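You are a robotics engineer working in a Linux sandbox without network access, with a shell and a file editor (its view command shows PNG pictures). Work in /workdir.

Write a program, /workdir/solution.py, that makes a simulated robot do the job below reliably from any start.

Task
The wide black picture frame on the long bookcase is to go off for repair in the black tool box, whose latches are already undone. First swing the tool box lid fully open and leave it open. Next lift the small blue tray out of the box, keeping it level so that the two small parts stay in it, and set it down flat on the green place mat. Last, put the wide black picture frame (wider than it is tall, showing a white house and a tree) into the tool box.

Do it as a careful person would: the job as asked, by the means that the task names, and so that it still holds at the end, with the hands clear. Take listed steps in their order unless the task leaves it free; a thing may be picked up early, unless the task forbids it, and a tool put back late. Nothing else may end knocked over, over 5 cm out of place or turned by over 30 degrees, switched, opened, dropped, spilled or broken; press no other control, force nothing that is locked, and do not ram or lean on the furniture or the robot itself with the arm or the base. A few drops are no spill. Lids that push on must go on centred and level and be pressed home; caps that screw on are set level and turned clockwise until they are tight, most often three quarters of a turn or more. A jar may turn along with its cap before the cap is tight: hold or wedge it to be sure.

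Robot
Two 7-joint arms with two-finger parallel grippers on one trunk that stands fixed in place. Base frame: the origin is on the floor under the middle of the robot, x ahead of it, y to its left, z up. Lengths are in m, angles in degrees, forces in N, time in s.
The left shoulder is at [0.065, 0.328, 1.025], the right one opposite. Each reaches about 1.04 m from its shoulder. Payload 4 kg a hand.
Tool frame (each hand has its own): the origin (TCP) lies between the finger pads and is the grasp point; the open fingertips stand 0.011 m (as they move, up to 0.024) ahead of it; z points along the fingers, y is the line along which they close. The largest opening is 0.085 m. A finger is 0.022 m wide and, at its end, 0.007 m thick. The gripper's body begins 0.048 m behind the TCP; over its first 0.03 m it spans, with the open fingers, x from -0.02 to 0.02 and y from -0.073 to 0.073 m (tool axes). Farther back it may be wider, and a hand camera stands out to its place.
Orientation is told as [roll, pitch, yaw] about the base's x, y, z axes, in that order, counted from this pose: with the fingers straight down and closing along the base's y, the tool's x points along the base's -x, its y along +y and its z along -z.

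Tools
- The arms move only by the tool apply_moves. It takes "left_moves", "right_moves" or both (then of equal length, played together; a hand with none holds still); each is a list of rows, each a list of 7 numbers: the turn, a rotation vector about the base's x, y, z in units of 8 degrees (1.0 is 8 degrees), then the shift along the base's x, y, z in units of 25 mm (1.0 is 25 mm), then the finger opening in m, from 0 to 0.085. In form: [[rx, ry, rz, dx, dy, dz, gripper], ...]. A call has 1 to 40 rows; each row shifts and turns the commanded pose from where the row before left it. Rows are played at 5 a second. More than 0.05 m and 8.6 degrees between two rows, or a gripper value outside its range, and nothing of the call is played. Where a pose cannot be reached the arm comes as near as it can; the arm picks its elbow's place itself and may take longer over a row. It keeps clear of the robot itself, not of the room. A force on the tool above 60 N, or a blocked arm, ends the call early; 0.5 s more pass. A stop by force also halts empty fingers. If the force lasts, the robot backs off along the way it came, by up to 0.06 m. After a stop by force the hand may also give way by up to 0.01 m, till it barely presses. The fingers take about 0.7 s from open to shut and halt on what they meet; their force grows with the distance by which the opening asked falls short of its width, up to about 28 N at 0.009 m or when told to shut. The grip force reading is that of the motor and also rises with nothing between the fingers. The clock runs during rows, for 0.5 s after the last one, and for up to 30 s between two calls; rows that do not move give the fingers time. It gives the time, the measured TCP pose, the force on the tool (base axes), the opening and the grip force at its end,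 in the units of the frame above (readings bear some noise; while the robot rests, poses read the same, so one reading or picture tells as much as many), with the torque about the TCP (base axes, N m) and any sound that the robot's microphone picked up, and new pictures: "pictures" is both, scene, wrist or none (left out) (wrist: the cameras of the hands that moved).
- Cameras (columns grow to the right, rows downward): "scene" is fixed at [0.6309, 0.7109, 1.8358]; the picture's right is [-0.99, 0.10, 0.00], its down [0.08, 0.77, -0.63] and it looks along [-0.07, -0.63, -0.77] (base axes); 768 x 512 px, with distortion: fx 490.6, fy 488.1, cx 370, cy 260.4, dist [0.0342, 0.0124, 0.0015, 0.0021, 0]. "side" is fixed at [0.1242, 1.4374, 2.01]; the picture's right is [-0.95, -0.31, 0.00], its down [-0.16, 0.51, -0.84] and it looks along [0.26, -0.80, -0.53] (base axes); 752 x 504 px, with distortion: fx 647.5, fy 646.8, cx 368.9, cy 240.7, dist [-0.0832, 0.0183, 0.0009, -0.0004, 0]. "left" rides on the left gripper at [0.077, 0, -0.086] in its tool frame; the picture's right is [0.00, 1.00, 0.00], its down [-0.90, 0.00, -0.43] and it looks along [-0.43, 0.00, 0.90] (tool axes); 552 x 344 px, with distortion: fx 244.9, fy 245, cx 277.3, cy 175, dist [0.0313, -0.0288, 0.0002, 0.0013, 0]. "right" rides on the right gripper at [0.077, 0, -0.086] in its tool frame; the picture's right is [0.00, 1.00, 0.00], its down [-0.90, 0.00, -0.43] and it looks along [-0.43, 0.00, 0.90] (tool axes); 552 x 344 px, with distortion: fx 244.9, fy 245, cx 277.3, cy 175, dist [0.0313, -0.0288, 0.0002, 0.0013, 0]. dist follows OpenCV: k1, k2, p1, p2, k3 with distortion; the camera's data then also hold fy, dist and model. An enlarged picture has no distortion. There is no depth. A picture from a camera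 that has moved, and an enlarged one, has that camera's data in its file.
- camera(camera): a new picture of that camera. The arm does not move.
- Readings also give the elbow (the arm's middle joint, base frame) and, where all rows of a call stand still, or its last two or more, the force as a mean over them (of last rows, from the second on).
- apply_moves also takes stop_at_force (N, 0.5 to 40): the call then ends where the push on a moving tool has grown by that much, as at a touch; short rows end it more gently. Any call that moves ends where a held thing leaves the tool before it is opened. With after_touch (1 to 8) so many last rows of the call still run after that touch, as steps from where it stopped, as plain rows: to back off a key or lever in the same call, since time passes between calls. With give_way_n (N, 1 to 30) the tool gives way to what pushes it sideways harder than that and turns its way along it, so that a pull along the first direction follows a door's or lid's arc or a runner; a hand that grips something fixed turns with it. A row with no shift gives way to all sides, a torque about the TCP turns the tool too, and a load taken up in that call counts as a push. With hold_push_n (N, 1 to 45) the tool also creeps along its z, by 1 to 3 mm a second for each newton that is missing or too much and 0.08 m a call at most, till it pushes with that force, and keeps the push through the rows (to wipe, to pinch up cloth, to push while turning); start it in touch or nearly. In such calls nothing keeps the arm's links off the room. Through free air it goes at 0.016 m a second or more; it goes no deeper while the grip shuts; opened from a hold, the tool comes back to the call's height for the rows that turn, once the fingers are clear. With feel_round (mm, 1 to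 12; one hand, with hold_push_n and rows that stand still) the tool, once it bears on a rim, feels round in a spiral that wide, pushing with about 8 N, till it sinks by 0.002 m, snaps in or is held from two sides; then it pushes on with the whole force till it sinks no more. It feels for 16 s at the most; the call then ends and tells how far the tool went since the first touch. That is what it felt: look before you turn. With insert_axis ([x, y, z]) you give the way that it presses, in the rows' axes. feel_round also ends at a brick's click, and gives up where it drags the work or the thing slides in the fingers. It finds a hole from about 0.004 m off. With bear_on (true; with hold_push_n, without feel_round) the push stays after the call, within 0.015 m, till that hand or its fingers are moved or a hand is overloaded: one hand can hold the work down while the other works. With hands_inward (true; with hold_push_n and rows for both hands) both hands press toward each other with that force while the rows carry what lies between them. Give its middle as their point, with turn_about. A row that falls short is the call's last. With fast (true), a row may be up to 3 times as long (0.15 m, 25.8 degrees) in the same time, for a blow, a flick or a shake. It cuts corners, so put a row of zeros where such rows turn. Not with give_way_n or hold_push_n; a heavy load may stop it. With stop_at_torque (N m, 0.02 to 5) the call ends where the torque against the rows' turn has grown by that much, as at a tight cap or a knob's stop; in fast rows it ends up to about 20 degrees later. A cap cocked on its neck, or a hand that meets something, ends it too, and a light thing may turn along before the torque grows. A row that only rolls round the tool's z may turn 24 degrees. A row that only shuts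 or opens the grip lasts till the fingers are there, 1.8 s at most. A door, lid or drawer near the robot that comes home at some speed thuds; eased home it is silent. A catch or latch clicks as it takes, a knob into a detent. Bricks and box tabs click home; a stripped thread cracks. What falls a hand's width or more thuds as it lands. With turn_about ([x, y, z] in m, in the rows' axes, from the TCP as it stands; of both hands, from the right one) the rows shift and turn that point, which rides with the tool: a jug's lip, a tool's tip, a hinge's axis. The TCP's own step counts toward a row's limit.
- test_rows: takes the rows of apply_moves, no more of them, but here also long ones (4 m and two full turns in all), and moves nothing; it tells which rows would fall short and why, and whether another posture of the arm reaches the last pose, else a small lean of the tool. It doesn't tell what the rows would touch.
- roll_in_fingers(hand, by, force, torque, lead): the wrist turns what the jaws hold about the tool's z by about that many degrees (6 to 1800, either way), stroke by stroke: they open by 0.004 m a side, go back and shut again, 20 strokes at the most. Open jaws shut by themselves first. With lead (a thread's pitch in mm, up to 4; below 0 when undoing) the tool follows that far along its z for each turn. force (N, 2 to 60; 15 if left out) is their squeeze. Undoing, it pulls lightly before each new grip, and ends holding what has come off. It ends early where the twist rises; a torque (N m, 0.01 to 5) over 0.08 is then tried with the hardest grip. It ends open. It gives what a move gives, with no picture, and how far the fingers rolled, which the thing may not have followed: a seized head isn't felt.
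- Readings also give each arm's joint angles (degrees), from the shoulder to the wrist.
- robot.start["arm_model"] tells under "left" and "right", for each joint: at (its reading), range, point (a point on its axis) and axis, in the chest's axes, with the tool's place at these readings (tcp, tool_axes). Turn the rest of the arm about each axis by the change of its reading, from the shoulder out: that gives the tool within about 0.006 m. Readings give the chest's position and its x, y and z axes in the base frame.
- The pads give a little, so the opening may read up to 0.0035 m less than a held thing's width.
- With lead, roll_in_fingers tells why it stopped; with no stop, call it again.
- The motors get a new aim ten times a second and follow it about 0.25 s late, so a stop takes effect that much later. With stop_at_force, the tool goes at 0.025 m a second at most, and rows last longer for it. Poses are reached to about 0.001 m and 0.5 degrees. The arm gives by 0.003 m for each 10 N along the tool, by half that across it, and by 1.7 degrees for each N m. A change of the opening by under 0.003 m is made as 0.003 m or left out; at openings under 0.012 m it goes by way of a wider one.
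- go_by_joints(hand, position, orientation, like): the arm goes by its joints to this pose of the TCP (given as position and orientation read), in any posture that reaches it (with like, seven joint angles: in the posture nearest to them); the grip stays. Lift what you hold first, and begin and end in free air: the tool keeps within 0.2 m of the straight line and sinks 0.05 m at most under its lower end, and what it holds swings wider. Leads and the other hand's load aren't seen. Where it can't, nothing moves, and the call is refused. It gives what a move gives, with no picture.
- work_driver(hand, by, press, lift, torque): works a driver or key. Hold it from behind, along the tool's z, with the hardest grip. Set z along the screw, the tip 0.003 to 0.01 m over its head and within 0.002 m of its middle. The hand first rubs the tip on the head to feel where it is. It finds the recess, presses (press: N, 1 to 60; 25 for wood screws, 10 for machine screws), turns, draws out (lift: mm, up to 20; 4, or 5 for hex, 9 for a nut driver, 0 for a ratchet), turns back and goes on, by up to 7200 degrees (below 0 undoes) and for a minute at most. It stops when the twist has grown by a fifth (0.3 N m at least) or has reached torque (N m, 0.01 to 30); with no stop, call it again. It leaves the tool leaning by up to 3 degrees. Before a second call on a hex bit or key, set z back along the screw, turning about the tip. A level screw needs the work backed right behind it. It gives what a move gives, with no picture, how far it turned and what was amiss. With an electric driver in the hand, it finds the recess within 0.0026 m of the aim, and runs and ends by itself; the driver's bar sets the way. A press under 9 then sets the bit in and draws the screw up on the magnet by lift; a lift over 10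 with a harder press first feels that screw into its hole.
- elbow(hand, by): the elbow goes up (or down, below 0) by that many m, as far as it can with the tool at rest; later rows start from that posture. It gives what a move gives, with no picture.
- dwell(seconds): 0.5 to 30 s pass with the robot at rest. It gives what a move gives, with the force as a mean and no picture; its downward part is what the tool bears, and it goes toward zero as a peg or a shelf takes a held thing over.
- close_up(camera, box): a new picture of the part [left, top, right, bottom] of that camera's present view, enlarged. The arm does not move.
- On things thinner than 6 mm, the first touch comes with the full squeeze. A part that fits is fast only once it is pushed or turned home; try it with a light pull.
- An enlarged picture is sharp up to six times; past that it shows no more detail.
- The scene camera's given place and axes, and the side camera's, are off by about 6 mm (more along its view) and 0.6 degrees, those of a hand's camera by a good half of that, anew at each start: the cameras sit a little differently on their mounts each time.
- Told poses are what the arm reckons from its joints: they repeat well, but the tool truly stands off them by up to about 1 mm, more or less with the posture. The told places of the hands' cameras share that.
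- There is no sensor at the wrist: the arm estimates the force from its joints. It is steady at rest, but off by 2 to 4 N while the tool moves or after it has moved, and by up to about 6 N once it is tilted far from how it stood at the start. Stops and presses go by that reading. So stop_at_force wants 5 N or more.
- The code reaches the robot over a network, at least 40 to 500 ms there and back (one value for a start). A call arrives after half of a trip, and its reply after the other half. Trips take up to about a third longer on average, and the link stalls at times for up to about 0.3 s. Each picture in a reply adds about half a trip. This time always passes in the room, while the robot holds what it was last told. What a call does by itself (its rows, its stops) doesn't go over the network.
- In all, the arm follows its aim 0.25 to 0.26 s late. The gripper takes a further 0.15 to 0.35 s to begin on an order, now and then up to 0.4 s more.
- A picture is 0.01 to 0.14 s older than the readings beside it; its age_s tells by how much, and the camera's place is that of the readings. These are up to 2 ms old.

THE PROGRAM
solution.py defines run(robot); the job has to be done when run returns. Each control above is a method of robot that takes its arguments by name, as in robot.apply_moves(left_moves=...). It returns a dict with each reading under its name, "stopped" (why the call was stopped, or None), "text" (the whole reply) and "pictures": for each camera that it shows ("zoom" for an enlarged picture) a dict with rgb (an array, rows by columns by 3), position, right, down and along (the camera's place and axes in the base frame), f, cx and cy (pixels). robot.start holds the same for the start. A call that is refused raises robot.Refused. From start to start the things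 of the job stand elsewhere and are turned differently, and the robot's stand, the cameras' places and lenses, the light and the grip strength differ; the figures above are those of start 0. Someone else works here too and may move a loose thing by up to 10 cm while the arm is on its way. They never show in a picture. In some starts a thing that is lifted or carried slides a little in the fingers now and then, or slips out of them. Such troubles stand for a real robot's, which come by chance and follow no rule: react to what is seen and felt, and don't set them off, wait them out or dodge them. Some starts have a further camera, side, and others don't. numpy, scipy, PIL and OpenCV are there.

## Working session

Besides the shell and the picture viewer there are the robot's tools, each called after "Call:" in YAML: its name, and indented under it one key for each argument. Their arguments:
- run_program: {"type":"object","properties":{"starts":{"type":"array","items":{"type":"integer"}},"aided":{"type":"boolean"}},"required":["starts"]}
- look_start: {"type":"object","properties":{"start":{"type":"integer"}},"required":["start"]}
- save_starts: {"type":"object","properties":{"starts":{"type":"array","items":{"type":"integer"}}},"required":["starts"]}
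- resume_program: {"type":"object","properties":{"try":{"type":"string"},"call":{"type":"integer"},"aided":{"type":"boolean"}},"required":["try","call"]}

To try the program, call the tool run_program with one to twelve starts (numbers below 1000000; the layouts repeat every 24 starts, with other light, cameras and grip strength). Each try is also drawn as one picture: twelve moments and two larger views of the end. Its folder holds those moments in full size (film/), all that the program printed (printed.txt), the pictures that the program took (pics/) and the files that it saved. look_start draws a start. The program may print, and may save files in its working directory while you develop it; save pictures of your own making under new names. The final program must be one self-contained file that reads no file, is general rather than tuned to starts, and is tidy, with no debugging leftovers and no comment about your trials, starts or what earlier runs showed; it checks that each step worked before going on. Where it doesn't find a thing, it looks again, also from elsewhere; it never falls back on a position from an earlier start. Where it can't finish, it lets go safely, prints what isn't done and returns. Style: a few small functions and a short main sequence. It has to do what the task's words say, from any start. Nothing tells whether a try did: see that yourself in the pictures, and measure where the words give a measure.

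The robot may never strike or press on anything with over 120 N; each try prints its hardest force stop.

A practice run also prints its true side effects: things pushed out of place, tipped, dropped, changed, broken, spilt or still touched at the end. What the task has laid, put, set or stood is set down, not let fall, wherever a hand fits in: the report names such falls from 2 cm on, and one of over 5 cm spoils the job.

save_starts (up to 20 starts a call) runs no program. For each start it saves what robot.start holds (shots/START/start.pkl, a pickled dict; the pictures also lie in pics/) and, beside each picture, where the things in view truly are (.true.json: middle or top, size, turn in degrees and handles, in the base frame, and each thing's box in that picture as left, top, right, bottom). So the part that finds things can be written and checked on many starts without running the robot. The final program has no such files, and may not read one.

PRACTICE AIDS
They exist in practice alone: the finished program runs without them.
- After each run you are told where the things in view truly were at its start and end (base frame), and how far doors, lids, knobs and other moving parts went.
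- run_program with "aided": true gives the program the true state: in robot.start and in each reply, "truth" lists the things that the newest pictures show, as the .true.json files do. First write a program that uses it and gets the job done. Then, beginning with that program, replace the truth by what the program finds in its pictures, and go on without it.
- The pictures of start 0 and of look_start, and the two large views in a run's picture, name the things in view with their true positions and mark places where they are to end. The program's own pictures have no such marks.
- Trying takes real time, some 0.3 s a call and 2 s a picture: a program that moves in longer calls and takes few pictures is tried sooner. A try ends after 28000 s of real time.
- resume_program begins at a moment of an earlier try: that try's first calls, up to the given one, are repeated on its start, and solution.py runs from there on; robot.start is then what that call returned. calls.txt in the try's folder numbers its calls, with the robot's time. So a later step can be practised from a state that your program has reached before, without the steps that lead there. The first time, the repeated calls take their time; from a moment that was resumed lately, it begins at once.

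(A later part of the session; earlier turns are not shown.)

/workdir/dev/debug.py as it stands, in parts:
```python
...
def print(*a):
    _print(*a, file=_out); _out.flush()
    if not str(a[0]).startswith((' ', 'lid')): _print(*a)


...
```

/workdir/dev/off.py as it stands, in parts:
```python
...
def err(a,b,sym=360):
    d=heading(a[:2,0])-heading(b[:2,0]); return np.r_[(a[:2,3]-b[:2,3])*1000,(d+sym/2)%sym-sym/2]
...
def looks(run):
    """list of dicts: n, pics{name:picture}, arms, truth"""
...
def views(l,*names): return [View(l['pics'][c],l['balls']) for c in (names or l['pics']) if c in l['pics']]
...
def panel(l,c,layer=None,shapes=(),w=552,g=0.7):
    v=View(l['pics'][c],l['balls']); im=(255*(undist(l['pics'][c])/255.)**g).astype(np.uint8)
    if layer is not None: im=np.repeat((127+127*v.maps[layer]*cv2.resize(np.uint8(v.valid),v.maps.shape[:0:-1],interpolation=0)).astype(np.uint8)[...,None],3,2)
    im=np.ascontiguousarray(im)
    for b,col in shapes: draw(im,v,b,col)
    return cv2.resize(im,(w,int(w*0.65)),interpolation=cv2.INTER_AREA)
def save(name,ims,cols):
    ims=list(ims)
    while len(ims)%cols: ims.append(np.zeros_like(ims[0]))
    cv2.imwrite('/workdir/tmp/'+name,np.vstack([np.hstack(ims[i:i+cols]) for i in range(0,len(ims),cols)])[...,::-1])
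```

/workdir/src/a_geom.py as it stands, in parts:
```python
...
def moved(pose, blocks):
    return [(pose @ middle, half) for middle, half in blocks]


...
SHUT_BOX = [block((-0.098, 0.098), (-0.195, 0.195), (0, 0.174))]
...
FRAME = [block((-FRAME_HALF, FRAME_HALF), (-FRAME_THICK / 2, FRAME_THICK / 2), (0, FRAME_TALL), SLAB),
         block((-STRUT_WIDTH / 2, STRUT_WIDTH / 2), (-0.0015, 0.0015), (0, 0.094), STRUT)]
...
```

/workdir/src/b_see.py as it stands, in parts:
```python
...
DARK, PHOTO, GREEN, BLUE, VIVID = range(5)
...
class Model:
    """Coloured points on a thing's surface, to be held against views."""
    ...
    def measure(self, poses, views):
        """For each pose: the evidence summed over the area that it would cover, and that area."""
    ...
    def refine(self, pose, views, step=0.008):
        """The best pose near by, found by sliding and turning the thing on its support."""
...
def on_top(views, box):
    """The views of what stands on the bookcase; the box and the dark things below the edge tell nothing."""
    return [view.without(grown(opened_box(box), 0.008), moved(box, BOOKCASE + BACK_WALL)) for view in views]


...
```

Call:
run_program:
  starts: [17,22,23,20]
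  aided: true

```text
start 17: the program ran to its end; ended at 232 s after 113 calls; force stops 0; side effects: cap part tipped; picture: runs/014_start17/film.png
truly, at the start (base frame, m): tool box lid middle [0.627, 0.06, 1.095], turned to -0.0 degrees (shut 0.0, open 100.0); cork place mat middle [0.63, 0.39, 0.931], turned -90.0 degrees; picture frame middle [0.559, -0.321, 1.002], turned 131.0 degrees; tool box left latch middle [0.497, 0.172, 1.02], turned to 90.0 degrees (shut 0.0, open 90.0); tool box right latch middle [0.497, -0.052, 1.02], turned to 90.0 degrees (shut 0.0, open 90.0); disc case middle [0.578, 0.341, 0.812], turned -90.0 degrees; disc case middle [0.577, 0.377, 0.812], turned -90.0 degrees; disc case middle [0.579, 0.305, 0.812], turned -90.0 degrees; disc case middle [0.582, 0.317, 0.812], turned -90.0 degrees; disc case middle [0.583, 0.353, 0.812], turned -90.0 degrees; disc case middle [0.581, 0.293, 0.812], turned -90.0 degrees; disc case middle [0.586, 0.329, 0.812], turned -90.0 degrees; disc case middle [0.585, 0.365, 0.812], turned -90.0 degrees; disc case middle [0.579, 0.269, 0.812], turned -90.0 degrees; disc case middle [0.58, 0.401, 0.812], turned -90.0 degrees; disc case middle [0.585, 0.389, 0.812], turned -90.0 degrees
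truly, at the end (base frame, m): tool box lid middle [0.797, 0.062, 1.153], turned to 100.0 degrees (shut 0.0, open 100.0); label dish middle [0.624, 0.396, 0.943], turned 1.0 degrees; cork place mat middle [0.63, 0.39, 0.931], turned -90.0 degrees; picture frame middle [0.631, 0.005, 1.006], turned -121.0 degrees; gig box top [0.631, 0.062, 0.934], turned -90.0 degrees; tool box left latch middle [0.499, 0.175, 1.02], turned to 90.0 degrees (shut 0.0, open 90.0); tool box right latch middle [0.498, -0.049, 1.02], turned to 90.0 degrees (shut 0.0, open 90.0); fader cap middle [0.661, 0.406, 0.943], turned -158.0 degrees; fader cap middle [0.678, 0.409, 0.943], turned 0.0 degrees; picture frame middle [0.625, 0.599, 0.99], turned -104.0 degrees; tool box middle [0.629, 0.062, 0.994], turned -90.0 degrees
truly, parts that move: tool box lid turns from 0 (shut) to 100 (open) degrees: -0 at the start, -0 to 100 on the way, 100 at the end; tool box left latch turns from 0 (shut) to 90 (open) degrees: 90 at the start, 90 to 90 on the way, 90 at the end; tool box right latch turns from 0 (shut) to 90 (open) degrees: 90 at the start, 90 to 90 on the way, 90 at the end
Done.

start 22: the program ran to its end; ended at 202 s after 110 calls; force stops 0; side effects: none; picture: runs/014_start22/film.png
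truly, at the start (base frame, m): tool box lid middle [0.677, 0.06, 1.095], turned to -0.0 degrees (shut 0.0, open 100.0); cork place mat middle [0.68, 0.39, 0.931], turned -90.0 degrees; picture frame middle [0.76, -0.38, 1.002], turned -14.0 degrees; tool box left latch middle [0.547, 0.172, 1.02], turned to 90.0 degrees (shut 0.0, open 90.0); tool box right latch middle [0.547, -0.052, 1.02], turned to 90.0 degrees (shut 0.0, open 90.0); disc case middle [0.628, 0.341, 0.812], turned -90.0 degrees; disc case middle [0.627, 0.377, 0.812], turned -90.0 degrees; disc case middle [0.629, 0.305, 0.812], turned -90.0 degrees; disc case middle [0.632, 0.317, 0.812], turned -90.0 degrees; disc case middle [0.633, 0.353, 0.812], turned -90.0 degrees; disc case middle [0.631, 0.293, 0.812], turned -90.0 degrees; disc case middle [0.636, 0.329, 0.812], turned -90.0 degrees; disc case middle [0.635, 0.365, 0.812], turned -90.0 degrees; disc case middle [0.629, 0.269, 0.812], turned -90.0 degrees; disc case middle [0.63, 0.401, 0.812], turned -90.0 degrees; disc case middle [0.628, 0.257, 0.812], turned -90.0 degrees
truly, at the end (base frame, m): tool box lid middle [0.85, 0.06, 1.153], turned to 100.0 degrees (shut 0.0, open 100.0); label dish middle [0.675, 0.399, 0.943], turned 1.0 degrees; cork place mat middle [0.68, 0.39, 0.931], turned -90.0 degrees; picture frame middle [0.683, 0.0, 1.006], turned 68.0 degrees; gig box top [0.685, 0.062, 0.934], turned -91.0 degrees; tool box left latch middle [0.554, 0.176, 1.02], turned to 90.0 degrees (shut 0.0, open 90.0); tool box right latch middle [0.55, -0.047, 1.02], turned to 90.0 degrees (shut 0.0, open 90.0); fader cap middle [0.655, 0.398, 0.943], turned 0.0 degrees; fader cap middle [0.695, 0.399, 0.943], turned 1.0 degrees
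truly, parts that move: tool box lid turns from 0 (shut) to 100 (open) degrees: -0 at the start, -0 to 100 on the way, 100 at the end; tool box left latch turns from 0 (shut) to 90 (open) degrees: 90 at the start, 90 to 90 on the way, 90 at the end; tool box right latch turns from 0 (shut) to 90 (open) degrees: 90 at the start, 90 to 90 on the way, 90 at the end
Done.

start 23: the program ran to its end; ended at 444 s after 227 calls; force stops 0; side effects: none; picture: runs/014_start23/film.png
truly, at the start (base frame, m): tool box lid middle [0.677, 0.06, 1.095], turned to -0.0 degrees (shut 0.0, open 100.0); cork place mat middle [0.68, 0.39, 0.931], turned -90.0 degrees; picture frame middle [0.728, -0.413, 1.002], turned -63.0 degrees; tool box left latch middle [0.547, 0.172, 1.02], turned to 90.0 degrees (shut 0.0, open 90.0); tool box right latch middle [0.547, -0.052, 1.02], turned to 90.0 degrees (shut 0.0, open 90.0); disc case middle [0.628, 0.341, 0.812], turned -90.0 degrees; disc case middle [0.627, 0.377, 0.812], turned -90.0 degrees; disc case middle [0.629, 0.305, 0.812], turned -90.0 degrees; disc case middle [0.632, 0.317, 0.812], turned -90.0 degrees; disc case middle [0.633, 0.353, 0.812], turned -90.0 degrees; disc case middle [0.631, 0.293, 0.812], turned -90.0 degrees; disc case middle [0.636, 0.329, 0.812], turned -90.0 degrees; disc case middle [0.635, 0.365, 0.812], turned -90.0 degrees; disc case middle [0.629, 0.269, 0.812], turned -90.0 degrees; disc case middle [0.63, 0.401, 0.812], turned -90.0 degrees; disc case middle [0.628, 0.257, 0.812], turned -90.0 degrees
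truly, at the end (base frame, m): tool box lid middle [0.85, 0.042, 1.153], turned to 100.0 degrees (shut 0.0, open 100.0); label dish middle [0.678, 0.389, 0.943], turned -15.0 degrees; cork place mat middle [0.68, 0.39, 0.931], turned -90.0 degrees; picture frame middle [0.728, -0.413, 1.002], turned -63.0 degrees; gig box top [0.684, 0.053, 0.934], turned -94.0 degrees; tool box left latch middle [0.559, 0.174, 1.02], turned to 90.0 degrees (shut 0.0, open 90.0); tool box right latch middle [0.545, -0.05, 1.02], turned to 90.0 degrees (shut 0.0, open 90.0); fader cap middle [0.659, 0.394, 0.943], turned -15.0 degrees; fader cap middle [0.698, 0.384, 0.943], turned -15.0 degrees
truly, parts that move: tool box lid turns from 0 (shut) to 100 (open) degrees: -0 at the start, -0 to 100 on the way, 100 at the end; tool box left latch turns from 0 (shut) to 90 (open) degrees: 90 at the start, 90 to 90 on the way, 90 at the end; tool box right latch turns from 0 (shut) to 90 (open) degrees: 90 at the start, 90 to 90 on the way, 90 at the end
stow_frame: the frame was not found
stow_frame: the frame was not found
stow_frame: the frame was not found
stow_frame: the frame was not found
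stow_frame: the frame was not found
Not done: put the frame in the box

start 20: the program ran to its end; ended at 233 s after 114 calls; force stops 0; side effects: none; picture: runs/014_start20/film.png
truly, at the start (base frame, m): tool box lid middle [0.486, -0.472, 1.095], turned to -0.0 degrees (shut 0.0, open 100.0); cork place mat middle [0.721, -0.24, 0.931], turned -135.0 degrees; picture frame middle [0.194, -0.833, 1.002], turned -47.0 degrees; tool box left latch middle [0.473, -0.301, 1.02], turned to 90.0 degrees (shut 0.0, open 90.0); tool box right latch middle [0.315, -0.459, 1.02], turned to 90.0 degrees (shut 0.0, open 90.0); tool box middle [0.486, -0.472, 0.994], turned -135.0 degrees; disc case middle [0.585, -0.308, 0.812], turned -135.0 degrees; disc case middle [0.591, -0.298, 0.812], turned -135.0 degrees; disc case middle [0.6, -0.289, 0.812], turned -135.0 degrees; disc case middle [0.614, -0.286, 0.812], turned -135.0 degrees; disc case middle [0.618, -0.274, 0.812], turned -135.0 degrees; disc case middle [0.626, -0.264, 0.812], turned -135.0 degrees; disc case middle [0.636, -0.258, 0.812], turned -135.0 degrees; disc case middle [0.647, -0.252, 0.812], turned -135.0 degrees; disc case middle [0.65, -0.238, 0.812], turned -135.0 degrees; disc case middle [0.663, -0.233, 0.812], turned -135.0 degrees
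truly, at the end (base frame, m): tool box lid middle [0.607, -0.594, 1.153], turned to 100.0 degrees (shut 0.0, open 100.0); label dish middle [0.705, -0.248, 0.943], turned -46.0 degrees; cork place mat middle [0.721, -0.24, 0.931], turned -135.0 degrees; picture frame middle [0.489, -0.473, 1.006], turned 44.0 degrees; gig box top [0.49, -0.476, 0.934], turned -135.0 degrees; tool box left latch middle [0.476, -0.303, 1.02], turned to 90.0 degrees (shut 0.0, open 90.0); tool box right latch middle [0.317, -0.461, 1.02], turned to 90.0 degrees (shut 0.0, open 90.0); tool box middle [0.489, -0.475, 0.994], turned -135.0 degrees; fader cap middle [0.691, -0.233, 0.943], turned -47.0 degrees; fader cap middle [0.719, -0.262, 0.943], turned -46.0 degrees
truly, parts that move: tool box lid turns from 0 (shut) to 100 (open) degrees: -0 at the start, -0 to 100 on the way, 100 at the end; tool box left latch turns from 0 (shut) to 90 (open) degrees: 90 at the start, 90 to 90 on the way, 90 at the end; tool box right latch turns from 0 (shut) to 90 (open) degrees: 90 at the start, 90 to 90 on the way, 90 at the end
Done.
```

```bash
cd /workdir && cut -c1-230 runs/014_start17/log.txt
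```

```text
  #1 l t1 n3 p[ 373.5  335.9 1219.9] o[0 0 0] F[ 0.9  1.8 -0.7] op85.0 q[-115  -18  -81   72  -19  110 -152]   
  #2 l t10 n0 p[ 415.1  328.6 1260. ] o[  0  52 180] F[-0.1  1.8 -1.1] op85.0 q[ -1 -28   0 108  -1  48   1]   
  #3 r t11 n3 p[ 372.9 -335.4 1219.7] o[0 0 0] F[ 1.3 -1.1 -2.4] op85.0 q[-116  -19  -79   72  -20  111 -150]   
  #4 r t20 n0 p[ 415.3 -328.6 1260.2] o[  0  52 180] F[-0.1 -1.1 -2. ] op85.0 q[ -1 -28   0 108  -1  48   1]   
  #5 look [('tool box ', [0.627, 0.06, 1.095], -0.0), ('picture f', [0.559, -0.321, 1.002], 0)]
 * box at [631.  57. 930.] yaw -1.0 ERR [ 1.  -2.5  0.  -1. ] match 0.91 3.8s
  #9 l t27 n4 p[ 380.4  174.5 1259.4] o[ -1  52 155] F[ 1.3  3.1 -0.3] op85.0 q[ 14 -28  -6 108  -9  48   8]   
  #10 look [('tool box ', [0.627, 0.06, 1.095], -0.0), ('picture f', [0.559, -0.321, 1.002], 0)]
 * cell box at [630.  66. 930.] yaw -0.3 ERR [-0.5  6.   0.  -0.2]
  #13 l t34 n6 p[ 474.5   66.4 1091.6] o[   1   76 -180] F[0.6 2.6 1.1] op85.0 q[-61 -40 -97 130 -62 -20  10]   
  #14 l t35 n3 p[ 506.4   66.4 1090.7] o[  0  76 180] F[0.  1.5 0.8] op85.0 q[ -70  -37 -104  128  -57  -23    8]   
  #15 l t39 n13 p[ 507.4   66.7 1065.9] o[ -1  76 179] F[0.  1.5 0.9] op85.0 q[ -76  -36 -113  129  -57  -30    7] {'stop_at_force': 8.0}  
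  #16 l t40 n3 p[ 507.3   66.7 1065.9] o[ -1  76 179] F[-0.2  1.5  0.8] op85.0 q[ -76  -36 -113  129  -57  -30    7]   
  #17 l t42 n1 p[ 506.    66.2 1066.2] o[ -1  76 179] F[0.3 1.4 1.4] op85.0 q[ -75  -36 -113  129  -57  -30    7]   
  #18 l t44 n3 p[ 504.7   62.7 1066.9] o[  1  76 180] F[-1.2 -2.5  1.8] op69.8 q[ -75  -36 -114  129  -56  -30    6]   
  #19 l t45 n3 p[ 505.9   66.4 1066.2] o[   1   76 -179] F[-0.7  2.2  1.8] op85.0 q[ -75  -36 -113  129  -58  -30    6]   
  #20 l t46 n1 p[ 501.8   62.9 1066. ] o[   1   76 -180] F[-0.9  2.5  1.4] op85.0 q[ -74  -36 -113  129  -58  -30    7]   
  #21 l t48 n3 p[ 501.8   62.7 1066. ] o[ -1  76 178] F[-1.1  2.6  2.1] op69.8 q[ -74  -36 -112  129  -58  -29    7]   
  #22 l t50 n3 p[ 501.9   62.8 1066. ] o[ -1  76 178] F[-0.8  2.4  1.2] op85.0 q[ -74  -36 -112  129  -58  -29    7]   
  #23 l t51 n1 p[ 498.6   62.6 1066.2] o[   1   76 -180] F[-0.2  2.5  1.2] op85.0 q[ -74  -36 -112  130  -58  -30    7]   
  #24 l t53 n3 p[ 498.8   62.8 1066.3] o[  0  76 180] F[0.1 4.5 2.1] op69.4 q[ -74  -37 -113  130  -58  -30    6]   
  #25 l t55 n3 p[ 498.8   62.8 1066.3] o[  0  76 180] F[0.4 2.4 0.9] op85.0 q[ -74  -37 -113  130  -58  -30    6]   
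  #26 l t56 n1 p[ 493.1   62.4 1065.5] o[   1   76 -179] F[0.2 2.9 1.1] op85.0 q[ -72  -36 -112  130  -62  -30    9]   
  #27 l t58 n3 p[ 493.    62.1 1065.7] o[   1   76 -179] F[0.1 3.1 0.9] op60.5 q[ -72  -36 -112  130  -62  -30    9]   
  #28 l t60 n3 p[ 493.    62.1 1065.7] o[   1   76 -179] F[0.2 3.1 0.9] op85.0 q[ -72  -36 -112  130  -62  -30    9]   
  #29 l t61 n2 p[ 505.8   63.2 1065.7] o[ -1  76 179] F[-0.7  3.9  0.5] op85.0 q[ -75  -36 -113  129  -58  -30    7]   
  #30 l t62 n3 p[ 505.6   63.  1065.6] o[ -1  76 179] F[-0.5  4.8  1.1] op69.8 q[ -75  -36 -113  129  -58  -30    7]   
 * cell box at [629.  62. 930.] yaw -0.3 ERR [-2.   1.2  0.  -0.2]
  #31 l t71 n40 p[ 768.2   61.9 1275.2] o[  0  76 180] F[-1.  -1.4  1.7] op69.8 q[-127  -29 -142   74 -131  -17  111]   
  #32 l t74 n3 p[ 768.6   62.8 1275.1] o[   0   76 -180] F[-1.6  2.1  0.5] op85.0 q[-127  -29 -142   75 -131  -17  110]   
  #33 l t76 n6 p[ 715.1   63.4 1285.8] o[   0   76 -180] F[ 0.7  1.6 -0.2] op85.0 q[-116  -24 -134   82 -125  -18  105]   
  #34 l t78 n9 p[ 388.7  194.1 1259.8] o[  0  52 158] F[1.2 2.6 2.6] op85.0 q[-101   32 -158  108 -136  -60  140]   
  #35 l t79 n1 p[ 388.9  193.7 1259.8] o[  0  52 158] F[1.6 2.8 2.6] op85.0 q[-101   32 -157  108 -137  -60  140]   
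  #36 l t88 n0 p[ 415.   328.  1260.4] o[  0  52 180] F[1.6 2.5 0.4] op85.0 q[  0 -28   0 108   0  48   0]   
  #37 look [('tool box ', [0.797, 0.062, 1.153], 100.0), ('label dis', [0.631, 0.062, 0.944], 0), ('picture f', [0.559, -0.321, 1.002], 0)]
 * lid 102.0 100.0
 * lid 104.0 100.0
 * mat at [622. 395. 930.] yaw 1.0 ERR [-7.6  5.2  0.   1. ] match 0.78 2.1s
  #49 l t99 n4 p[ 380.6  177.  1259.3] o[  0  52 155] F[1.6 1.7 0. ] op85.0 q[ 14 -28  -5 108  -8  48   7]   
  #50 look [('tool box ', [0.797, 0.062, 1.153], 100.0), ('label dis', [0.631, 0.062, 0.944], 0), ('picture f', [0.559, -0.321, 1.002], 0)]
 * tray at [631.  66. 934.] yaw -179.8 ERR [0.  4.2 0.  0.2] match 0.70 3.0s
 * parts [[0.0, 22.0], [2.0, -20.0]]
  #56 l t109 n8 p[ 615.2  128.  1055.2] o[   0   10 -180] F[-1.6  1.5 -1.3] op32.0 q[ 15  34 -14  60  12  78 -27]   
  #57 look [('tool box ', [0.797, 0.062, 1.153], 100.0), ('label dis', [0.631, 0.062, 0.944], 0), ('picture f', [0.559, -0.321, 1.002], 0)]
 * confirm tray at [629.  69. 934.] yaw 179.8 ERR [-1.8  6.6  0.  -0.2] match 0.87 moved 3 mm 0 deg
 * parts [[2.0, 22.0], [2.0, -18.0]]
  #63 l t115 n1 p[ 614.6  133.4 1054.4] o[   0   10 -180] F[-0.2  1.1 -0.9] op32.0 q[ 14  33 -14  62  12  77 -27]   
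  #64 l t119 n8 p[629.4 130.6 964.6] o[  0  10 180] F[0.  3.  0.4] op32.0 q[ 14  38 -13  70  13  65 -28] {'stop_at_force': 12.0}  
  #65 look [('tool box ', [0.797, 0.062, 1.153], 100.0), ('label dis', [0.631, 0.062, 0.944], 0), ('picture f', [0.559, -0.321, 1.002], 0)]
 * confirm tray at [628.  67. 934.] yaw -179.8 ERR [-2.8  5.2  0.   0.2] match 0.87 moved 2 mm 0 deg
  #66 l t121 n1 p[629.2 131.4 966.4] o[  0  10 180] F[0.1 2.2 0.2] op32.0 q[ 14  38 -13  70  13  65 -28]   
  #67 l t123 n3 p[629.3 131.8 966.1] o[  0  10 180] F[0.4 2.5 1.1] op3.9 q[ 14  37 -13  70  13  64 -28] {'pictures': 'wrist'}  
      held [('label dis', [2.0, -64.0, -22.0], 0)]
  #68 l t128 n24 p[ 558.7  394.8 1116.1] o[  0  10 -89] F[ 0.9  2.  -1.4] op3.9 q[  4  26  11  60   5  93 -85] {'pictures': 'wrist'}  
      held [('label dis', [63.0, 2.0, -35.0], 6)]
  #69 l t134 n11 p[559.9 393.  993.4] o[  0  10 -89] F[-1.1  1.4 -0.6] op3.9 q[  4  28   9  80   6  72 -90] {'stop_at_force': 5.0, 'pictures': 'wrist'}  
      held [('label dis', [62.0, 3.0, -35.0], 5)]
  #70 l t138 n19 p[560.4 393.8 975.4] o[  0  10 -89] F[-0.6  1.  -0.3] op3.9 q[  4  30   9  82   6  69 -90] {'stop_at_force': 5.0, 'pictures': 'wrist'} stopped in row 13 (left hand): the force on the tool changed by as muc 
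      held [('label dis', [64.0, 2.0, -31.0], 2)]
  #71 l t139 n10 p[560.5 393.8 974.6] o[  0  10 -89] F[-0.6  0.6 -0.3] op3.9 q[  5  30   9  82   6  69 -90] {'stop_at_force': 5.0, 'pictures': 'wrist'} stopped in row 3 (left hand): the force on the tool changed by as much 
      held [('label dis', [64.0, 2.0, -31.0], 1)]
  #72 l t141 n3 p[560.2 394.6 974.7] o[  0  10 -89] F[-0.6  0.4  0.3] op32.0 q[  4  30   9  82   6  69 -90]   
  #73 l t145 n12 p[ 559.7  384.7 1107.6] o[  0  10 -89] F[-0.1  1.2 -1.7] op32.0 q[  6  26  10  62   6  91 -87]   
  #74 l t148 n13 p[ 412.9  368.1 1258.3] o[   0   52 -174] F[-1.   2.2 -0.9] op32.0 q[ 25 -30  11 109  26  52 -26]   
  #75 l t150 n1 p[ 413.1  368.1 1258.6] o[   0   52 -174] F[-0.8  2.1 -1. ] op85.0 q[ 25 -30  11 109  26  52 -26]   
  #76 l t152 n0 p[ 415.1  328.3 1259.7] o[  0  52 180] F[-0.9  4.9  1.1] op85.0 q[  0 -28   0 108   1  48  -1]   
  #77 look [('tool box ', [0.797, 0.062, 1.153], 100.0), ('label dis', [0.624, 0.396, 0.943], 0), ('picture f', [0.559, -0.321, 1.002], 0)]
 * tray at [621. 400. 933.] yaw 92.0 ERR [-3.1  4.3  0.   1. ] match 0.67 1.9s
 * mat at [623. 392. 930.] yaw -0.3 ERR [-6.6  2.2  0.  -0.2] match 0.45 2.0s
  #81 l t159 n2 p[ 411.8  373.9 1260.2] o[   0   52 -173] F[-1.3  1.5  0.2] op85.0 q[ -3 -28   2 108   2  48  -2]   
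  #82 look [('tool box ', [0.797, 0.062, 1.153], 100.0), ('label dis', [0.624, 0.396, 0.943], 0), ('picture f', [0.559, -0.321, 1.002], 0)]
 * parts [[10.0, -40.0], [12.0, -56.0]]
  #83 l t160 n1 p[ 411.9  373.6 1260.2] o[   0   52 -173] F[-1.4  1.6  0. ] op85.0 q[ -3 -28   2 108   2  48  -2]   
  #84 l t162 n0 p[ 414.8  328.2 1260. ] o[   0   52 -180] F[0.1 1.5 1.1] op85.0 q[  0 -28   0 108   0  48  -1]   
  #85 look [('tool box ', [0.797, 0.062, 1.153], 100.0), ('label dis', [0.624, 0.396, 0.943], 0), ('picture f', [0.559, -0.321, 1.002], 0)]
 * lid 102.0 100.0
 * frame at [ 556. -321.  930.] yaw 129.8 ERR [-2.9 -0.4  0.  -1.2] match 0.52 12.7s
  #93 r t180 n1 p[ 414.5 -322.7 1260.1] o[   0   52 -179] F[-1.3 -0.9 -2.9] op85.0 q[ -1 -28  -1 108  -1  48   1]   
  #95 r t184 n7 p[ 503.4 -282.4 1123.1] o[-17  44 118] F[-0.9 -1.2 -2.5] op55.4 q[-82 -32 -80 104  -1  46 -61]   
  #96 look [('tool box ', [0.797, 0.062, 1.153], 100.0), ('label dis', [0.624, 0.396, 0.943], 0), ('picture f', [0.559, -0.321, 1.002], 0)]
 * confirm frame at [ 558. -319.  930.] yaw 130.5 ERR [-1.   2.4  0.  -0.5] match 0.67 moved 3 mm 1 deg
  #101 r t189 n1 p[ 505.5 -279.8 1124.1] o[-17  43 119] F[-0.9 -1.7 -1.9] op55.4 q[-82 -31 -80 104  -1  45 -61]   
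  #102 r t193 n8 p[ 556.1 -319.9 1061.3] o[-16  44 118] F[-1.  -1.5 -1.7] op55.4 q[-101  -33  -95  108   -6   31  -57] {'stop_at_force': 12.0}  
  #103 look [('tool box ', [0.797, 0.062, 1.153], 100.0), ('label dis', [0.624, 0.396, 0.943], 0), ('picture f', [0.559, -0.321, 1.002], 0)]
 * confirm frame at [ 558. -318.  930.] yaw 130.5 ERR [-1.5  2.8  0.  -0.5] match 0.87 moved 1 mm 0 deg
  #104 r t195 n1 p[ 556.9 -319.7 1061.4] o[-17  44 119] F[-1.2 -0.8 -2.5] op55.4 q[-102  -32  -95  108   -6   31  -56]   
  #105 r t197 n3 p[ 556.9 -319.7 1061.3] o[-17  44 119] F[-1.4 -0.3 -2.5] op12.9 q[-102  -32  -95  108   -6   31  -56] {'pictures': 'wrist'}  
      held [('picture f', [4.0, -0.0, -59.0], 0)]
  #106 r t204 n29 p[ 631.1    0.1 1217.2] o[ -17   44 -132] F[-1.6 -0.9 -2.7] op12.9 q[-152  -32 -143   54  -63   84   55] {'pictures': 'wrist'}  
      held [('picture f', [-0.0, 4.0, -60.0], 1)]
  #107 r t210 n11 p[ 629.4    1.9 1095. ] o[ -17   44 -132] F[-1.3 -0.1 -2.2] op12.9 q[-147  -34 -141   74  -68   73   72] {'stop_at_force': 5.0, 'pictures': 'wrist'}  
      held [('picture f', [-0.0, 3.0, -60.0], 0)]
  #108 r t214 n19 p[ 631.4    1.9 1066.5] o[ -17   44 -132] F[-2.  -0.7  0.1] op12.9 q[-147  -36 -141   77  -71   71   76] {'stop_at_force': 5.0, 'pictures': 'wrist'} stopped in row 18 (right hand): the force on the tool changed b
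      held [('picture f', [-0.0, 3.0, -60.0], 0)]
  #109 r t216 n3 p[ 631.4    1.9 1066.5] o[ -17   44 -132] F[-1.6 -0.3  0.1] op55.8 q[-147  -36 -141   77  -71   71   76]   
  #110 r t218 n6 p[ 618.4  -36.  1107. ] o[ -17   44 -132] F[ 0.5 -0.5 -1.1] op55.8 q[-149  -32 -138   77  -68   77   75]   
  #111 r t221 n8 p[ 373.9 -162.7 1259.6] o[   0   52 -152] F[-0.1  0.1 -1.6] op55.8 q[-146   28 -174  108    4   48   -1]   
  #112 r t223 n1 p[ 374.2 -162.5 1259.3] o[   0   52 -152] F[-0.2  0.1 -0.9] op85.0 q[-146   28 -174  108    4   48   -1]   
  #113 r t231 n0 p[ 414.8 -328.2 1260.2] o[   0   52 -180] F[-0.5 -0.1 -0.6] op85.0 q[  0 -28   0 108   0  48   0]   
Done.
```

```bash
cd /workdir && cut -c1-230 runs/014_start23/log.txt | head -110
```

```text
  #1 l t1 n3 p[ 373.4  335.2 1220.1] o[0 0 0] F[-0.4  0.6 -1.2] op85.3 q[-116  -19  -80   72  -20  111 -151]   
  #2 l t10 n0 p[ 415.   327.8 1260.4] o[  0  52 180] F[0.1 2.1 2.2] op85.3 q[  0 -28   0 108   0  48   0]   
  #3 r t11 n3 p[ 373.7 -335.5 1220. ] o[0 0 0] F[ 0.1  0.7 -1.4] op85.3 q[ -64   23 -100   72   24  111  152]   
  #4 r t19 n0 p[ 414.8 -331.4 1260.1] o[   0   52 -180] F[-0.6 -1.6 -1.6] op85.3 q[  0 -28   0 108   0  48   1]   
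  #5 look [('tool box ', [0.677, 0.06, 1.095], -0.0), ('picture f', [0.728, -0.413, 1.002], 0)]
 * box at [682.  57. 930.] yaw -0.8 ERR [ 1.5 -3.   0.  -0.8] match 0.91 4.1s
  #9 l t25 n4 p[ 384.8  185.5 1259.8] o[  0  52 156] F[-0.6  2.7  0.3] op85.3 q[ 14 -28  -4 108  -8  48   7]   
  #10 look [('tool box ', [0.677, 0.06, 1.095], -0.0), ('picture f', [0.728, -0.413, 1.002], 0)]
 * cell box at [683.  63. 930.] yaw -3.0 ERR [ 3.   3.5  0.  -3. ]
  #13 l t31 n7 p[ 529.3   71.2 1090. ] o[132  90 -52] F[ 2.6  1.5 -1.1] op85.3 q[ -87  -41 -123  134  -42  -53  -12]   
  #14 l t32 n3 p[ 558.9   70.6 1090.5] o[104  90 -79] F[ 1.7  2.3 -0.5] op85.3 q[ -92  -42 -123  131  -38  -51  -14]   
  #15 l t35 n13 p[ 559.    70.  1073.9] o[134  89 -50] F[3.1 1.7 1. ] op85.3 q[ -93  -46 -124  131  -38  -54  -18] {'stop_at_force': 8.0} stopped in row 13 (left hand): the force on the tool changed by as muc 
  #16 l t36 n2 p[ 559.2   79.2 1089.3] o[-13  90 164] F[ 3.7  1.3 -2. ] op85.3 q[ -92  -42 -122  132  -37  -51  -15]   
  #17 l t39 n13 p[ 559.4   79.5 1073.9] o[-177   90    0] F[2.2 1.  0.4] op85.3 q[ -94  -45 -124  132  -37  -54  -19] {'stop_at_force': 8.0} stopped in row 12 (left hand): the force on the tool changed by as muc 
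  #18 l t40 n3 p[ 557.3   60.3 1090.9] o[-18  90 160] F[ 2.2  0.7 -0.4] op85.3 q[ -89  -44 -121  129  -40  -49  -13]   
  #19 l t43 n13 p[ 559.3   61.9 1063.6] o[-69  90 108] F[3.3 1.1 1. ] op85.3 q[ -92  -48 -124  130  -40  -52  -18] {'stop_at_force': 8.0}  
  #20 l t44 n3 p[ 559.2   61.6 1063.6] o[-45  90 133] F[3.3 0.5 1. ] op85.3 q[ -92  -48 -124  130  -40  -52  -18]   
  #21 l t45 n1 p[ 558.8   61.2 1065.5] o[141  90 -42] F[ 3.4  0.6 -0.2] op85.3 q[ -92  -47 -124  130  -40  -53  -18]   
  #22 l t47 n3 p[ 558.1   61.1 1065.4] o[152  90 -31] F[2.1 1.7 0.4] op70.5 q[ -92  -48 -124  130  -40  -53  -18]   
  #23 l t49 n3 p[ 558.1   61.2 1065.4] o[152  90 -31] F[3.1 0.9 0.2] op84.7 q[ -92  -48 -124  130  -40  -53  -18]   
  #24 l t49 n1 p[ 554.3   60.9 1065.6] o[-43  90 134] F[2.8 0.6 0.3] op84.7 q[ -91  -47 -124  131  -40  -52  -17]   
  #25 l t51 n3 p[ 554.3   61.4 1065.4] o[-45  90 132] F[ 2.6 -0.1  0.5] op69.9 q[ -91  -47 -124  131  -40  -52  -17]   
  #26 l t52 n3 p[ 554.3   61.4 1065.5] o[-44  90 133] F[3.2 0.5 0.9] op84.7 q[ -91  -47 -124  131  -40  -52  -17]   
  #27 l t53 n1 p[ 550.4   62.  1065.3] o[-40  90 137] F[3.7 0.2 1.5] op84.7 q[ -91  -47 -124  131  -41  -52  -17]   
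  #28 l t55 n3 p[ 550.2   61.8 1065.2] o[-50  90 126] F[1.9 0.  1.6] op69.9 q[ -91  -47 -124  131  -41  -52  -17]   
  #29 l t56 n3 p[ 550.2   61.8 1065.2] o[-47  90 130] F[2.7 0.5 1.4] op85.3 q[ -91  -47 -124  131  -41  -52  -17]   
  #30 l t57 n1 p[ 546.2   61.3 1065.2] o[-46  90 131] F[2.2 0.8 0.7] op85.3 q[ -90  -47 -124  131  -42  -52  -17]   
  #31 l t59 n3 p[ 545.5   64.8 1065.2] o[175  90  -8] F[0.1 5.3 0.1] op61.2 q[ -90  -48 -124  132  -42  -52  -18]   
  #32 l t61 n3 p[ 545.3   64.7 1065.1] o[-170   90    8] F[ 2.4  0.5 -0.6] op85.3 q[ -90  -48 -123  132  -42  -52  -17]   
  #33 l t62 n2 p[ 558.3   58.5 1065.6] o[106  90 -78] F[ 1.5 -0.2 -1.2] op85.3 q[ -92  -48 -124  130  -39  -52  -19]   
  #34 l t64 n3 p[ 558.3   59.6 1065.7] o[ 92  90 -91] F[ 1.6  1.7 -0.5] op70.5 q[ -92  -48 -124  130  -40  -52  -18]   
 * cell box at [682.  55. 930.] yaw -3.0 ERR [ 0.1 -4.1  0.  -3. ]
  #35 l t73 n40 p[ 820.8   45.6 1272.6] o[179  90  -5] F[3.6 5.4 1. ] op69.9 q[-124  -42 -125   76  -27  -12   -7]   
  #36 l t76 n3 p[ 821.3   43.8 1272.6] o[-172   89    3] F[2.5 1.  0. ] op85.3 q[-124  -42 -126   76  -26  -12   -7]   
  #37 l t78 n6 p[ 765.7   50.6 1271.3] o[  45   90 -138] F[4.  1.4 0.2] op85.3 q[-114  -38 -120   86  -27  -15   -6]   
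  #38 l t81 n11 p[ 390.2  196.2 1259.7] o[  0  52 159] F[-0.3  0.6 -0.4] op85.3 q[-16 -30 -14 108 -30  54  29]   
  #39 l t82 n1 p[ 390.4  196.3 1260. ] o[  0  52 159] F[-0.2  0.7 -0.4] op85.3 q[-16 -30 -14 108 -30  54  29]   
  #40 l t84 n0 p[ 415.   327.6 1259.6] o[   0   52 -180] F[ 0.   2.  -0.5] op85.3 q[  0 -28   0 108   0  48   0]   
  #41 look [('tool box ', [0.85, 0.042, 1.153], 100.0), ('label dis', [0.684, 0.053, 0.944], 0), ('picture f', [0.728, -0.413, 1.002], 0)]
 * lid 100.0 100.0
 * lid 100.0 100.0
 * mat at [679. 394. 930.] yaw 0.2 ERR [-0.6  4.1  0.   0.2] match 0.85 1.9s
  #53 l t92 n4 p[ 384.2  184.6 1260. ] o[  0  52 157] F[1.3 2.9 1.6] op85.3 q[ 14 -28  -4 108  -8  49   7]   
  #54 look [('tool box ', [0.85, 0.042, 1.153], 100.0), ('label dis', [0.684, 0.053, 0.944], 0), ('picture f', [0.728, -0.413, 1.002], 0)]
 * tray at [688.  56. 934.] yaw -4.5 ERR [ 3.9  2.7  0.  -0.5] match 0.65 4.9s
 * parts [[-6.0, -20.0], [-6.0, 22.0]]
  #60 l t101 n9 p[ 669.9  121.2 1053.8] o[  0  15 176] F[-2.1  0.3 -0.9] op31.9 q[ 16  38 -11  54  12  74 -21]   
  #61 look [('tool box ', [0.85, 0.042, 1.153], 100.0), ('label dis', [0.684, 0.053, 0.944], 0), ('picture f', [0.728, -0.413, 1.002], 0)]
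 * confirm tray at [688.  55. 934.] yaw -4.5 ERR [ 4.4  1.8  0.  -0.5] match 0.87 moved 1 mm 0 deg
 * parts [[-2.0, -26.0], [-2.0, 16.0]]
  #67 l t105 n1 p[ 670.2  119.3 1052. ] o[  0  15 176] F[-1.1  1.3 -0.7] op31.9 q[ 16  38 -11  55  12  74 -21]   
  #68 l t109 n8 p[693.7 117.9 966.9] o[  0  15 175] F[-1.3  2.2  0.6] op31.9 q[ 16  43 -10  60  13  64 -22] {'stop_at_force': 12.0}  
  #69 look [('tool box ', [0.85, 0.042, 1.153], 100.0), ('label dis', [0.684, 0.053, 0.944], 0), ('picture f', [0.728, -0.413, 1.002], 0)]
 * confirm tray at [687.  54. 934.] yaw -3.1 ERR [3.  0.9 0.  0.9] match 0.87 moved 2 mm 1 deg
  #70 l t110 n1 p[693.6 117.6 966.5] o[  0  15 176] F[-0.4  2.7  0.7] op31.9 q[ 16  43 -10  60  13  63 -22]   
  #71 l t112 n3 p[693.4 117.6 966.1] o[  0  15 176] F[ 0.   2.6 -0.1] op4.1 q[ 16  43 -10  59  13  64 -22] {'pictures': 'wrist'}  
      held [('label dis', [-9.0, -63.0, -22.0], 0)]
  #72 l t118 n26 p[ 618.2  410.7 1115.8] o[   0   15 -105] F[-0.9  0.  -0.9] op4.1 q[  5  32  11  52   8  92 -70] {'pictures': 'wrist'}  
      held [('label dis', [60.0, -21.0, -24.0], 2)]
  #73 l t123 n11 p[618.  409.4 994.3] o[   0   15 -104] F[-0.7  0.4 -1.5] op4.1 q[  5  34  10  72   9  71 -75] {'stop_at_force': 5.0, 'pictures': 'wrist'}  
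      held [('label dis', [60.0, -20.0, -23.0], 2), ('picture f', [57.0, 190.0, -4.0], 0)]
  #74 l t127 n19 p[619.  409.7 967.8] o[   0   15 -105] F[ 0.  -0.1 -0.5] op4.1 q[  5  35  10  75   9  66 -76] {'stop_at_force': 5.0, 'pictures': 'wrist'} stopped in row 17 (left hand): the force on the tool changed by as muc 
      held [('label dis', [60.0, -21.0, -23.0], 2)]
  #75 l t128 n3 p[619.  409.7 967.9] o[   0   15 -105] F[-0.4 -0.2 -1.3] op31.9 q[  5  35  10  75   9  66 -76]   
  #76 l t132 n13 p[ 613.9  395.7 1106.6] o[   0   15 -105] F[-1.7  2.5 -1.1] op31.9 q[  6  31  11  55   9  90 -72]   
  #77 l t134 n11 p[ 413.   371.6 1258.6] o[   0   52 -173] F[-0.3  1.7 -0.3] op31.9 q[ 22 -30  10 109  24  51 -24]   
  #78 l t136 n1 p[ 413.3  372.  1258.9] o[   0   52 -173] F[-0.5  1.6  0. ] op85.3 q[ 22 -30  10 109  24  51 -24]   
  #79 l t138 n0 p[ 414.9  328.3 1260. ] o[   0   52 -180] F[-1.1  2.1  0.1] op85.3 q[  0 -28   0 108   0  48   0]   
  #80 look [('tool box ', [0.85, 0.042, 1.153], 100.0), ('label dis', [0.678, 0.389, 0.943], 0), ('picture f', [0.728, -0.413, 1.002], 0)]
 * tray at [683. 392. 933.] yaw 75.0 ERR [5.4 2.6 0.  0. ] match 0.72 2.9s
 * mat at [679. 395. 930.] yaw -0.0 ERR [-1.1  4.6  0.   0. ] match 0.51 2.1s
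  #84 l t144 n1 p[ 412.5  364.7 1259.9] o[   0   52 -174] F[1.1 2.7 0.5] op85.3 q[ -3 -28   2 108   2  48  -1]   
  #85 look [('tool box ', [0.85, 0.042, 1.153], 100.0), ('label dis', [0.678, 0.389, 0.943], 0), ('picture f', [0.728, -0.413, 1.002], 0)]
 * parts [[0.0, -20.0], [0.0, 22.0]]
  #86 l t145 n1 p[ 412.8  364.2 1259.7] o[   0   52 -174] F[0.7 2.1 0.8] op85.3 q[ -3 -28   1 108   2  48  -2]   
  #87 l t146 n0 p[ 414.9  327.9 1260. ] o[  0  52 180] F[ 0.2  3.2 -1.4] op85.3 q[  0 -28   0 108   0  48   0]   
  #88 look [('tool box ', [0.85, 0.042, 1.153], 100.0), ('label dis', [0.678, 0.389, 0.943], 0), ('picture f', [0.728, -0.413, 1.002], 0)]
 * lid 98.0 100.0
 * frame at [ 730. -405.  930.] yaw -61.2 ERR [1.5 8.4 0.  1.8] match 0.12 12.4s
  #96 l t163 n5 p[ 366.5  148.1 1260.1] o[  0  52 150] F[1.3 1.9 0. ] op85.3 q[ 18 -28  -5 108 -10  48   9]   
  #97 r t164 n5 p[ 366.6 -512.6 1260.8] o[  0  52 150] F[-0.4  0.  -2.1] op85.3 q[-18 -28   6 108   9  49  -8]   
  #98 look [('tool box ', [0.85, 0.042, 1.153], 100.0), ('label dis', [0.678, 0.389, 0.943], 0), ('picture f', [0.728, -0.413, 1.002], 0)]
 * frame at [ 730. -405.  930.] yaw -58.8 ERR [2.4 7.6 0.  4.2] match 0.06 11.8s
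  #102 l t178 n1 p[ 366.5  148.  1259.9] o[  0  52 150] F[ 1.   1.2 -0.7] op85.3 q[ 18 -28  -5 108 -10  48   9]   
  #103 l t179 n0 p[ 414.6  328.7 1260. ] o[  0  52 180] F[0.3 1.7 0.3] op85.3 q[  0 -28   0 108   0  48   0]   
  #104 r t180 n1 p[ 366.8 -512.2 1260.5] o[  0  52 150] F[-1.4 -1.5 -1.6] op85.3 q[-18 -28   6 108   9  49  -8]   
  #105 r t182 n0 p[ 414.8 -331.8 1260. ] o[   0   52 -180] F[-0.2 -2.8 -1.5] op85.3 q[  0 -28   1 108  -1  48   1]   
  #106 l t183 n5 p[ 366.3  508.3 1259.8] o[   0   52 -150] F[ 0.3  0.4 -1.2] op85.3 q[-18 -28   5 108  10  49 -10]   
  #107 r t185 n5 p[ 366.6 -151.3 1260.6] o[   0   52 -150] F[-0.6 -2.5 -1.8] op85.3 q[ 18 -28  -5 108 -10  49  10]   
  #108 look [('tool box ', [0.85, 0.042, 1.153], 100.0), ('label dis', [0.678, 0.389, 0.943], 0), ('picture f', [0.728, -0.413, 1.002], 0)]
 * frame at [ 725. -404.  930.] yaw -61.5 ERR [-2.7  8.9  0.   1.5] match 0.07 12.8s
stow_frame: the frame was not found
  #112 l t199 n1 p[ 367.   507.7 1259.9] o[   0   52 -150] F[ 0.1 -0.3 -0.8] op85.3 q[-18 -28   4 108  10  49 -10]   
  #113 l t201 n0 p[ 414.6  327.5 1259.9] o[   0   52 -180] F[1.8 2.9 0.8] op85.3 q[  0 -28   0 108   0  48   0]   
  #114 r t202 n1 p[ 366.8 -152.1 1260.3] o[   0   52 -150] F[-0.4 -2.5 -1.7] op85.3 q[ 18 -28  -5 108 -10  49  10]   
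  #115 r t203 n0 p[ 415.  -331.9 1260. ] o[  0  52 180] F[-0.2 -1.5 -0.8] op85.3 q[  0 -28   1 108  -1  48   1]   
  #116 look [('tool box ', [0.85, 0.042, 1.153], 100.0), ('label dis', [0.678, 0.389, 0.943], 0), ('picture f', [0.728, -0.413, 1.002], 0)]
 * lid 100.0 100.0
 * frame at [ 730. -405.  930.] yaw -61.0 ERR [1.5 7.9 0.  2. ] match 0.12 11.3s
  #124 l t219 n5 p[ 367.8  148.6 1259.9] o[  0  52 150] F[0.1 1.5 1.3] op85.3 q[ 18 -28  -5 108 -10  48   9]   
  #125 r t221 n5 p[ 366.1 -512.3 1260.3] o[  0  52 150] F[-0.6 -0.1 -0.9] op85.3 q[-18 -28   6 108   9  49  -8]   
  #126 look [('tool box ', [0.85, 0.042, 1.153], 100.0), ('label dis', [0.678, 0.389, 0.943], 0), ('picture f', [0.728, -0.413, 1.002], 0)]
 * frame at [ 731. -405.  930.] yaw -59.0 ERR [3.4 8.1 0.  4. ] match 0.07 12.5s
  #130 l t235 n1 p[ 367.8  148.7 1260. ] o[  0  52 150] F[0.1 1.2 1.8] op85.3 q[ 18 -28  -5 108 -10  48   9]   
  #131 l t237 n0 p[ 414.8  327.6 1259.6] o[   0   52 -180] F[1.7 2.  0.2] op85.3 q[  0 -28   0 108   0  48   0]   
  #132 r t238 n1 p[ 366.3 -511.8 1260.3] o[  0  52 150] F[-0.3  0.6 -1. ] op85.3 q[-18 -28   5 108   9  49  -8]   
  #133 r t240 n0 p[ 414.5 -331.3 1260.3] o[  0  52 180] F[-0.9 -4.1 -0.3] op85.3 q[  0 -28   0 108   0  48   1]   
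  #134 l t241 n5 p[ 366.4  509.2 1260.7] o[   0   52 -150] F[ 0.   0.8 -0.2] op85.3 q[-18 -28   5 108  10  49  -9]   
  #135 r t243 n5 p[ 366.8 -152.4 1259.4] o[   0   52 -150] F[-0.2 -3.9 -0.4] op85.3 q[ 18 -28  -4 108 -10  49  10]   
  #136 look [('tool box ', [0.85, 0.042, 1.153], 100.0), ('label dis', [0.678, 0.389, 0.943], 0), ('picture f', [0.728, -0.413, 1.002], 0)]
```

```bash
cd /workdir && cat > tmp/j3.py <<'E'
import sys; sys.path.insert(0,'/workdir/dev')
from off import *
L=looks('runs/014_start23')
l=[l for l in L if l['n']==88][0]; T=l['T']
ims=[]
for c in l['pics']:
    ims.append(panel(l,c,None,[(moved(T['frame'],FRAME),(255,0,0))],w=600))
    ims.append(panel(l,c,DARK,[(moved(T['frame'],FRAME),(255,0,0))],w=600))
    v=on_top(views(l,c),T['box']); m=Model(FRAME,frame_colours,5000); print(c,m.measure(np.array([m.refine(T['frame'],v)]),v))
save('j3a.png',ims,2)
l=[l for l in L if l['n']==10][0]; T=l['T']
m=Model(SHUT_BOX, DARK, 20000); b=m.refine(T['box'],views(l)); print(err(b,T['box']))
ims=[]
for c in l['pics']:
    sh=[(moved(T['box'],SHUT_BOX),(255,0,0)),(moved(b,SHUT_BOX),(0,255,0))]
    ims.append(panel(l,c,None,sh,w=700)); ims.append(panel(l,c,DARK,sh,w=700))
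save('j3b.png',ims,2)
E
python3 tmp/j3.py
```

```text
scene (array([0.]), array([0.]))
right (array([0.]), array([0.]))
left (array([0.]), array([0.]))
side (array([0.]), array([0.]))
[ 3.   3.  -2.5]
```

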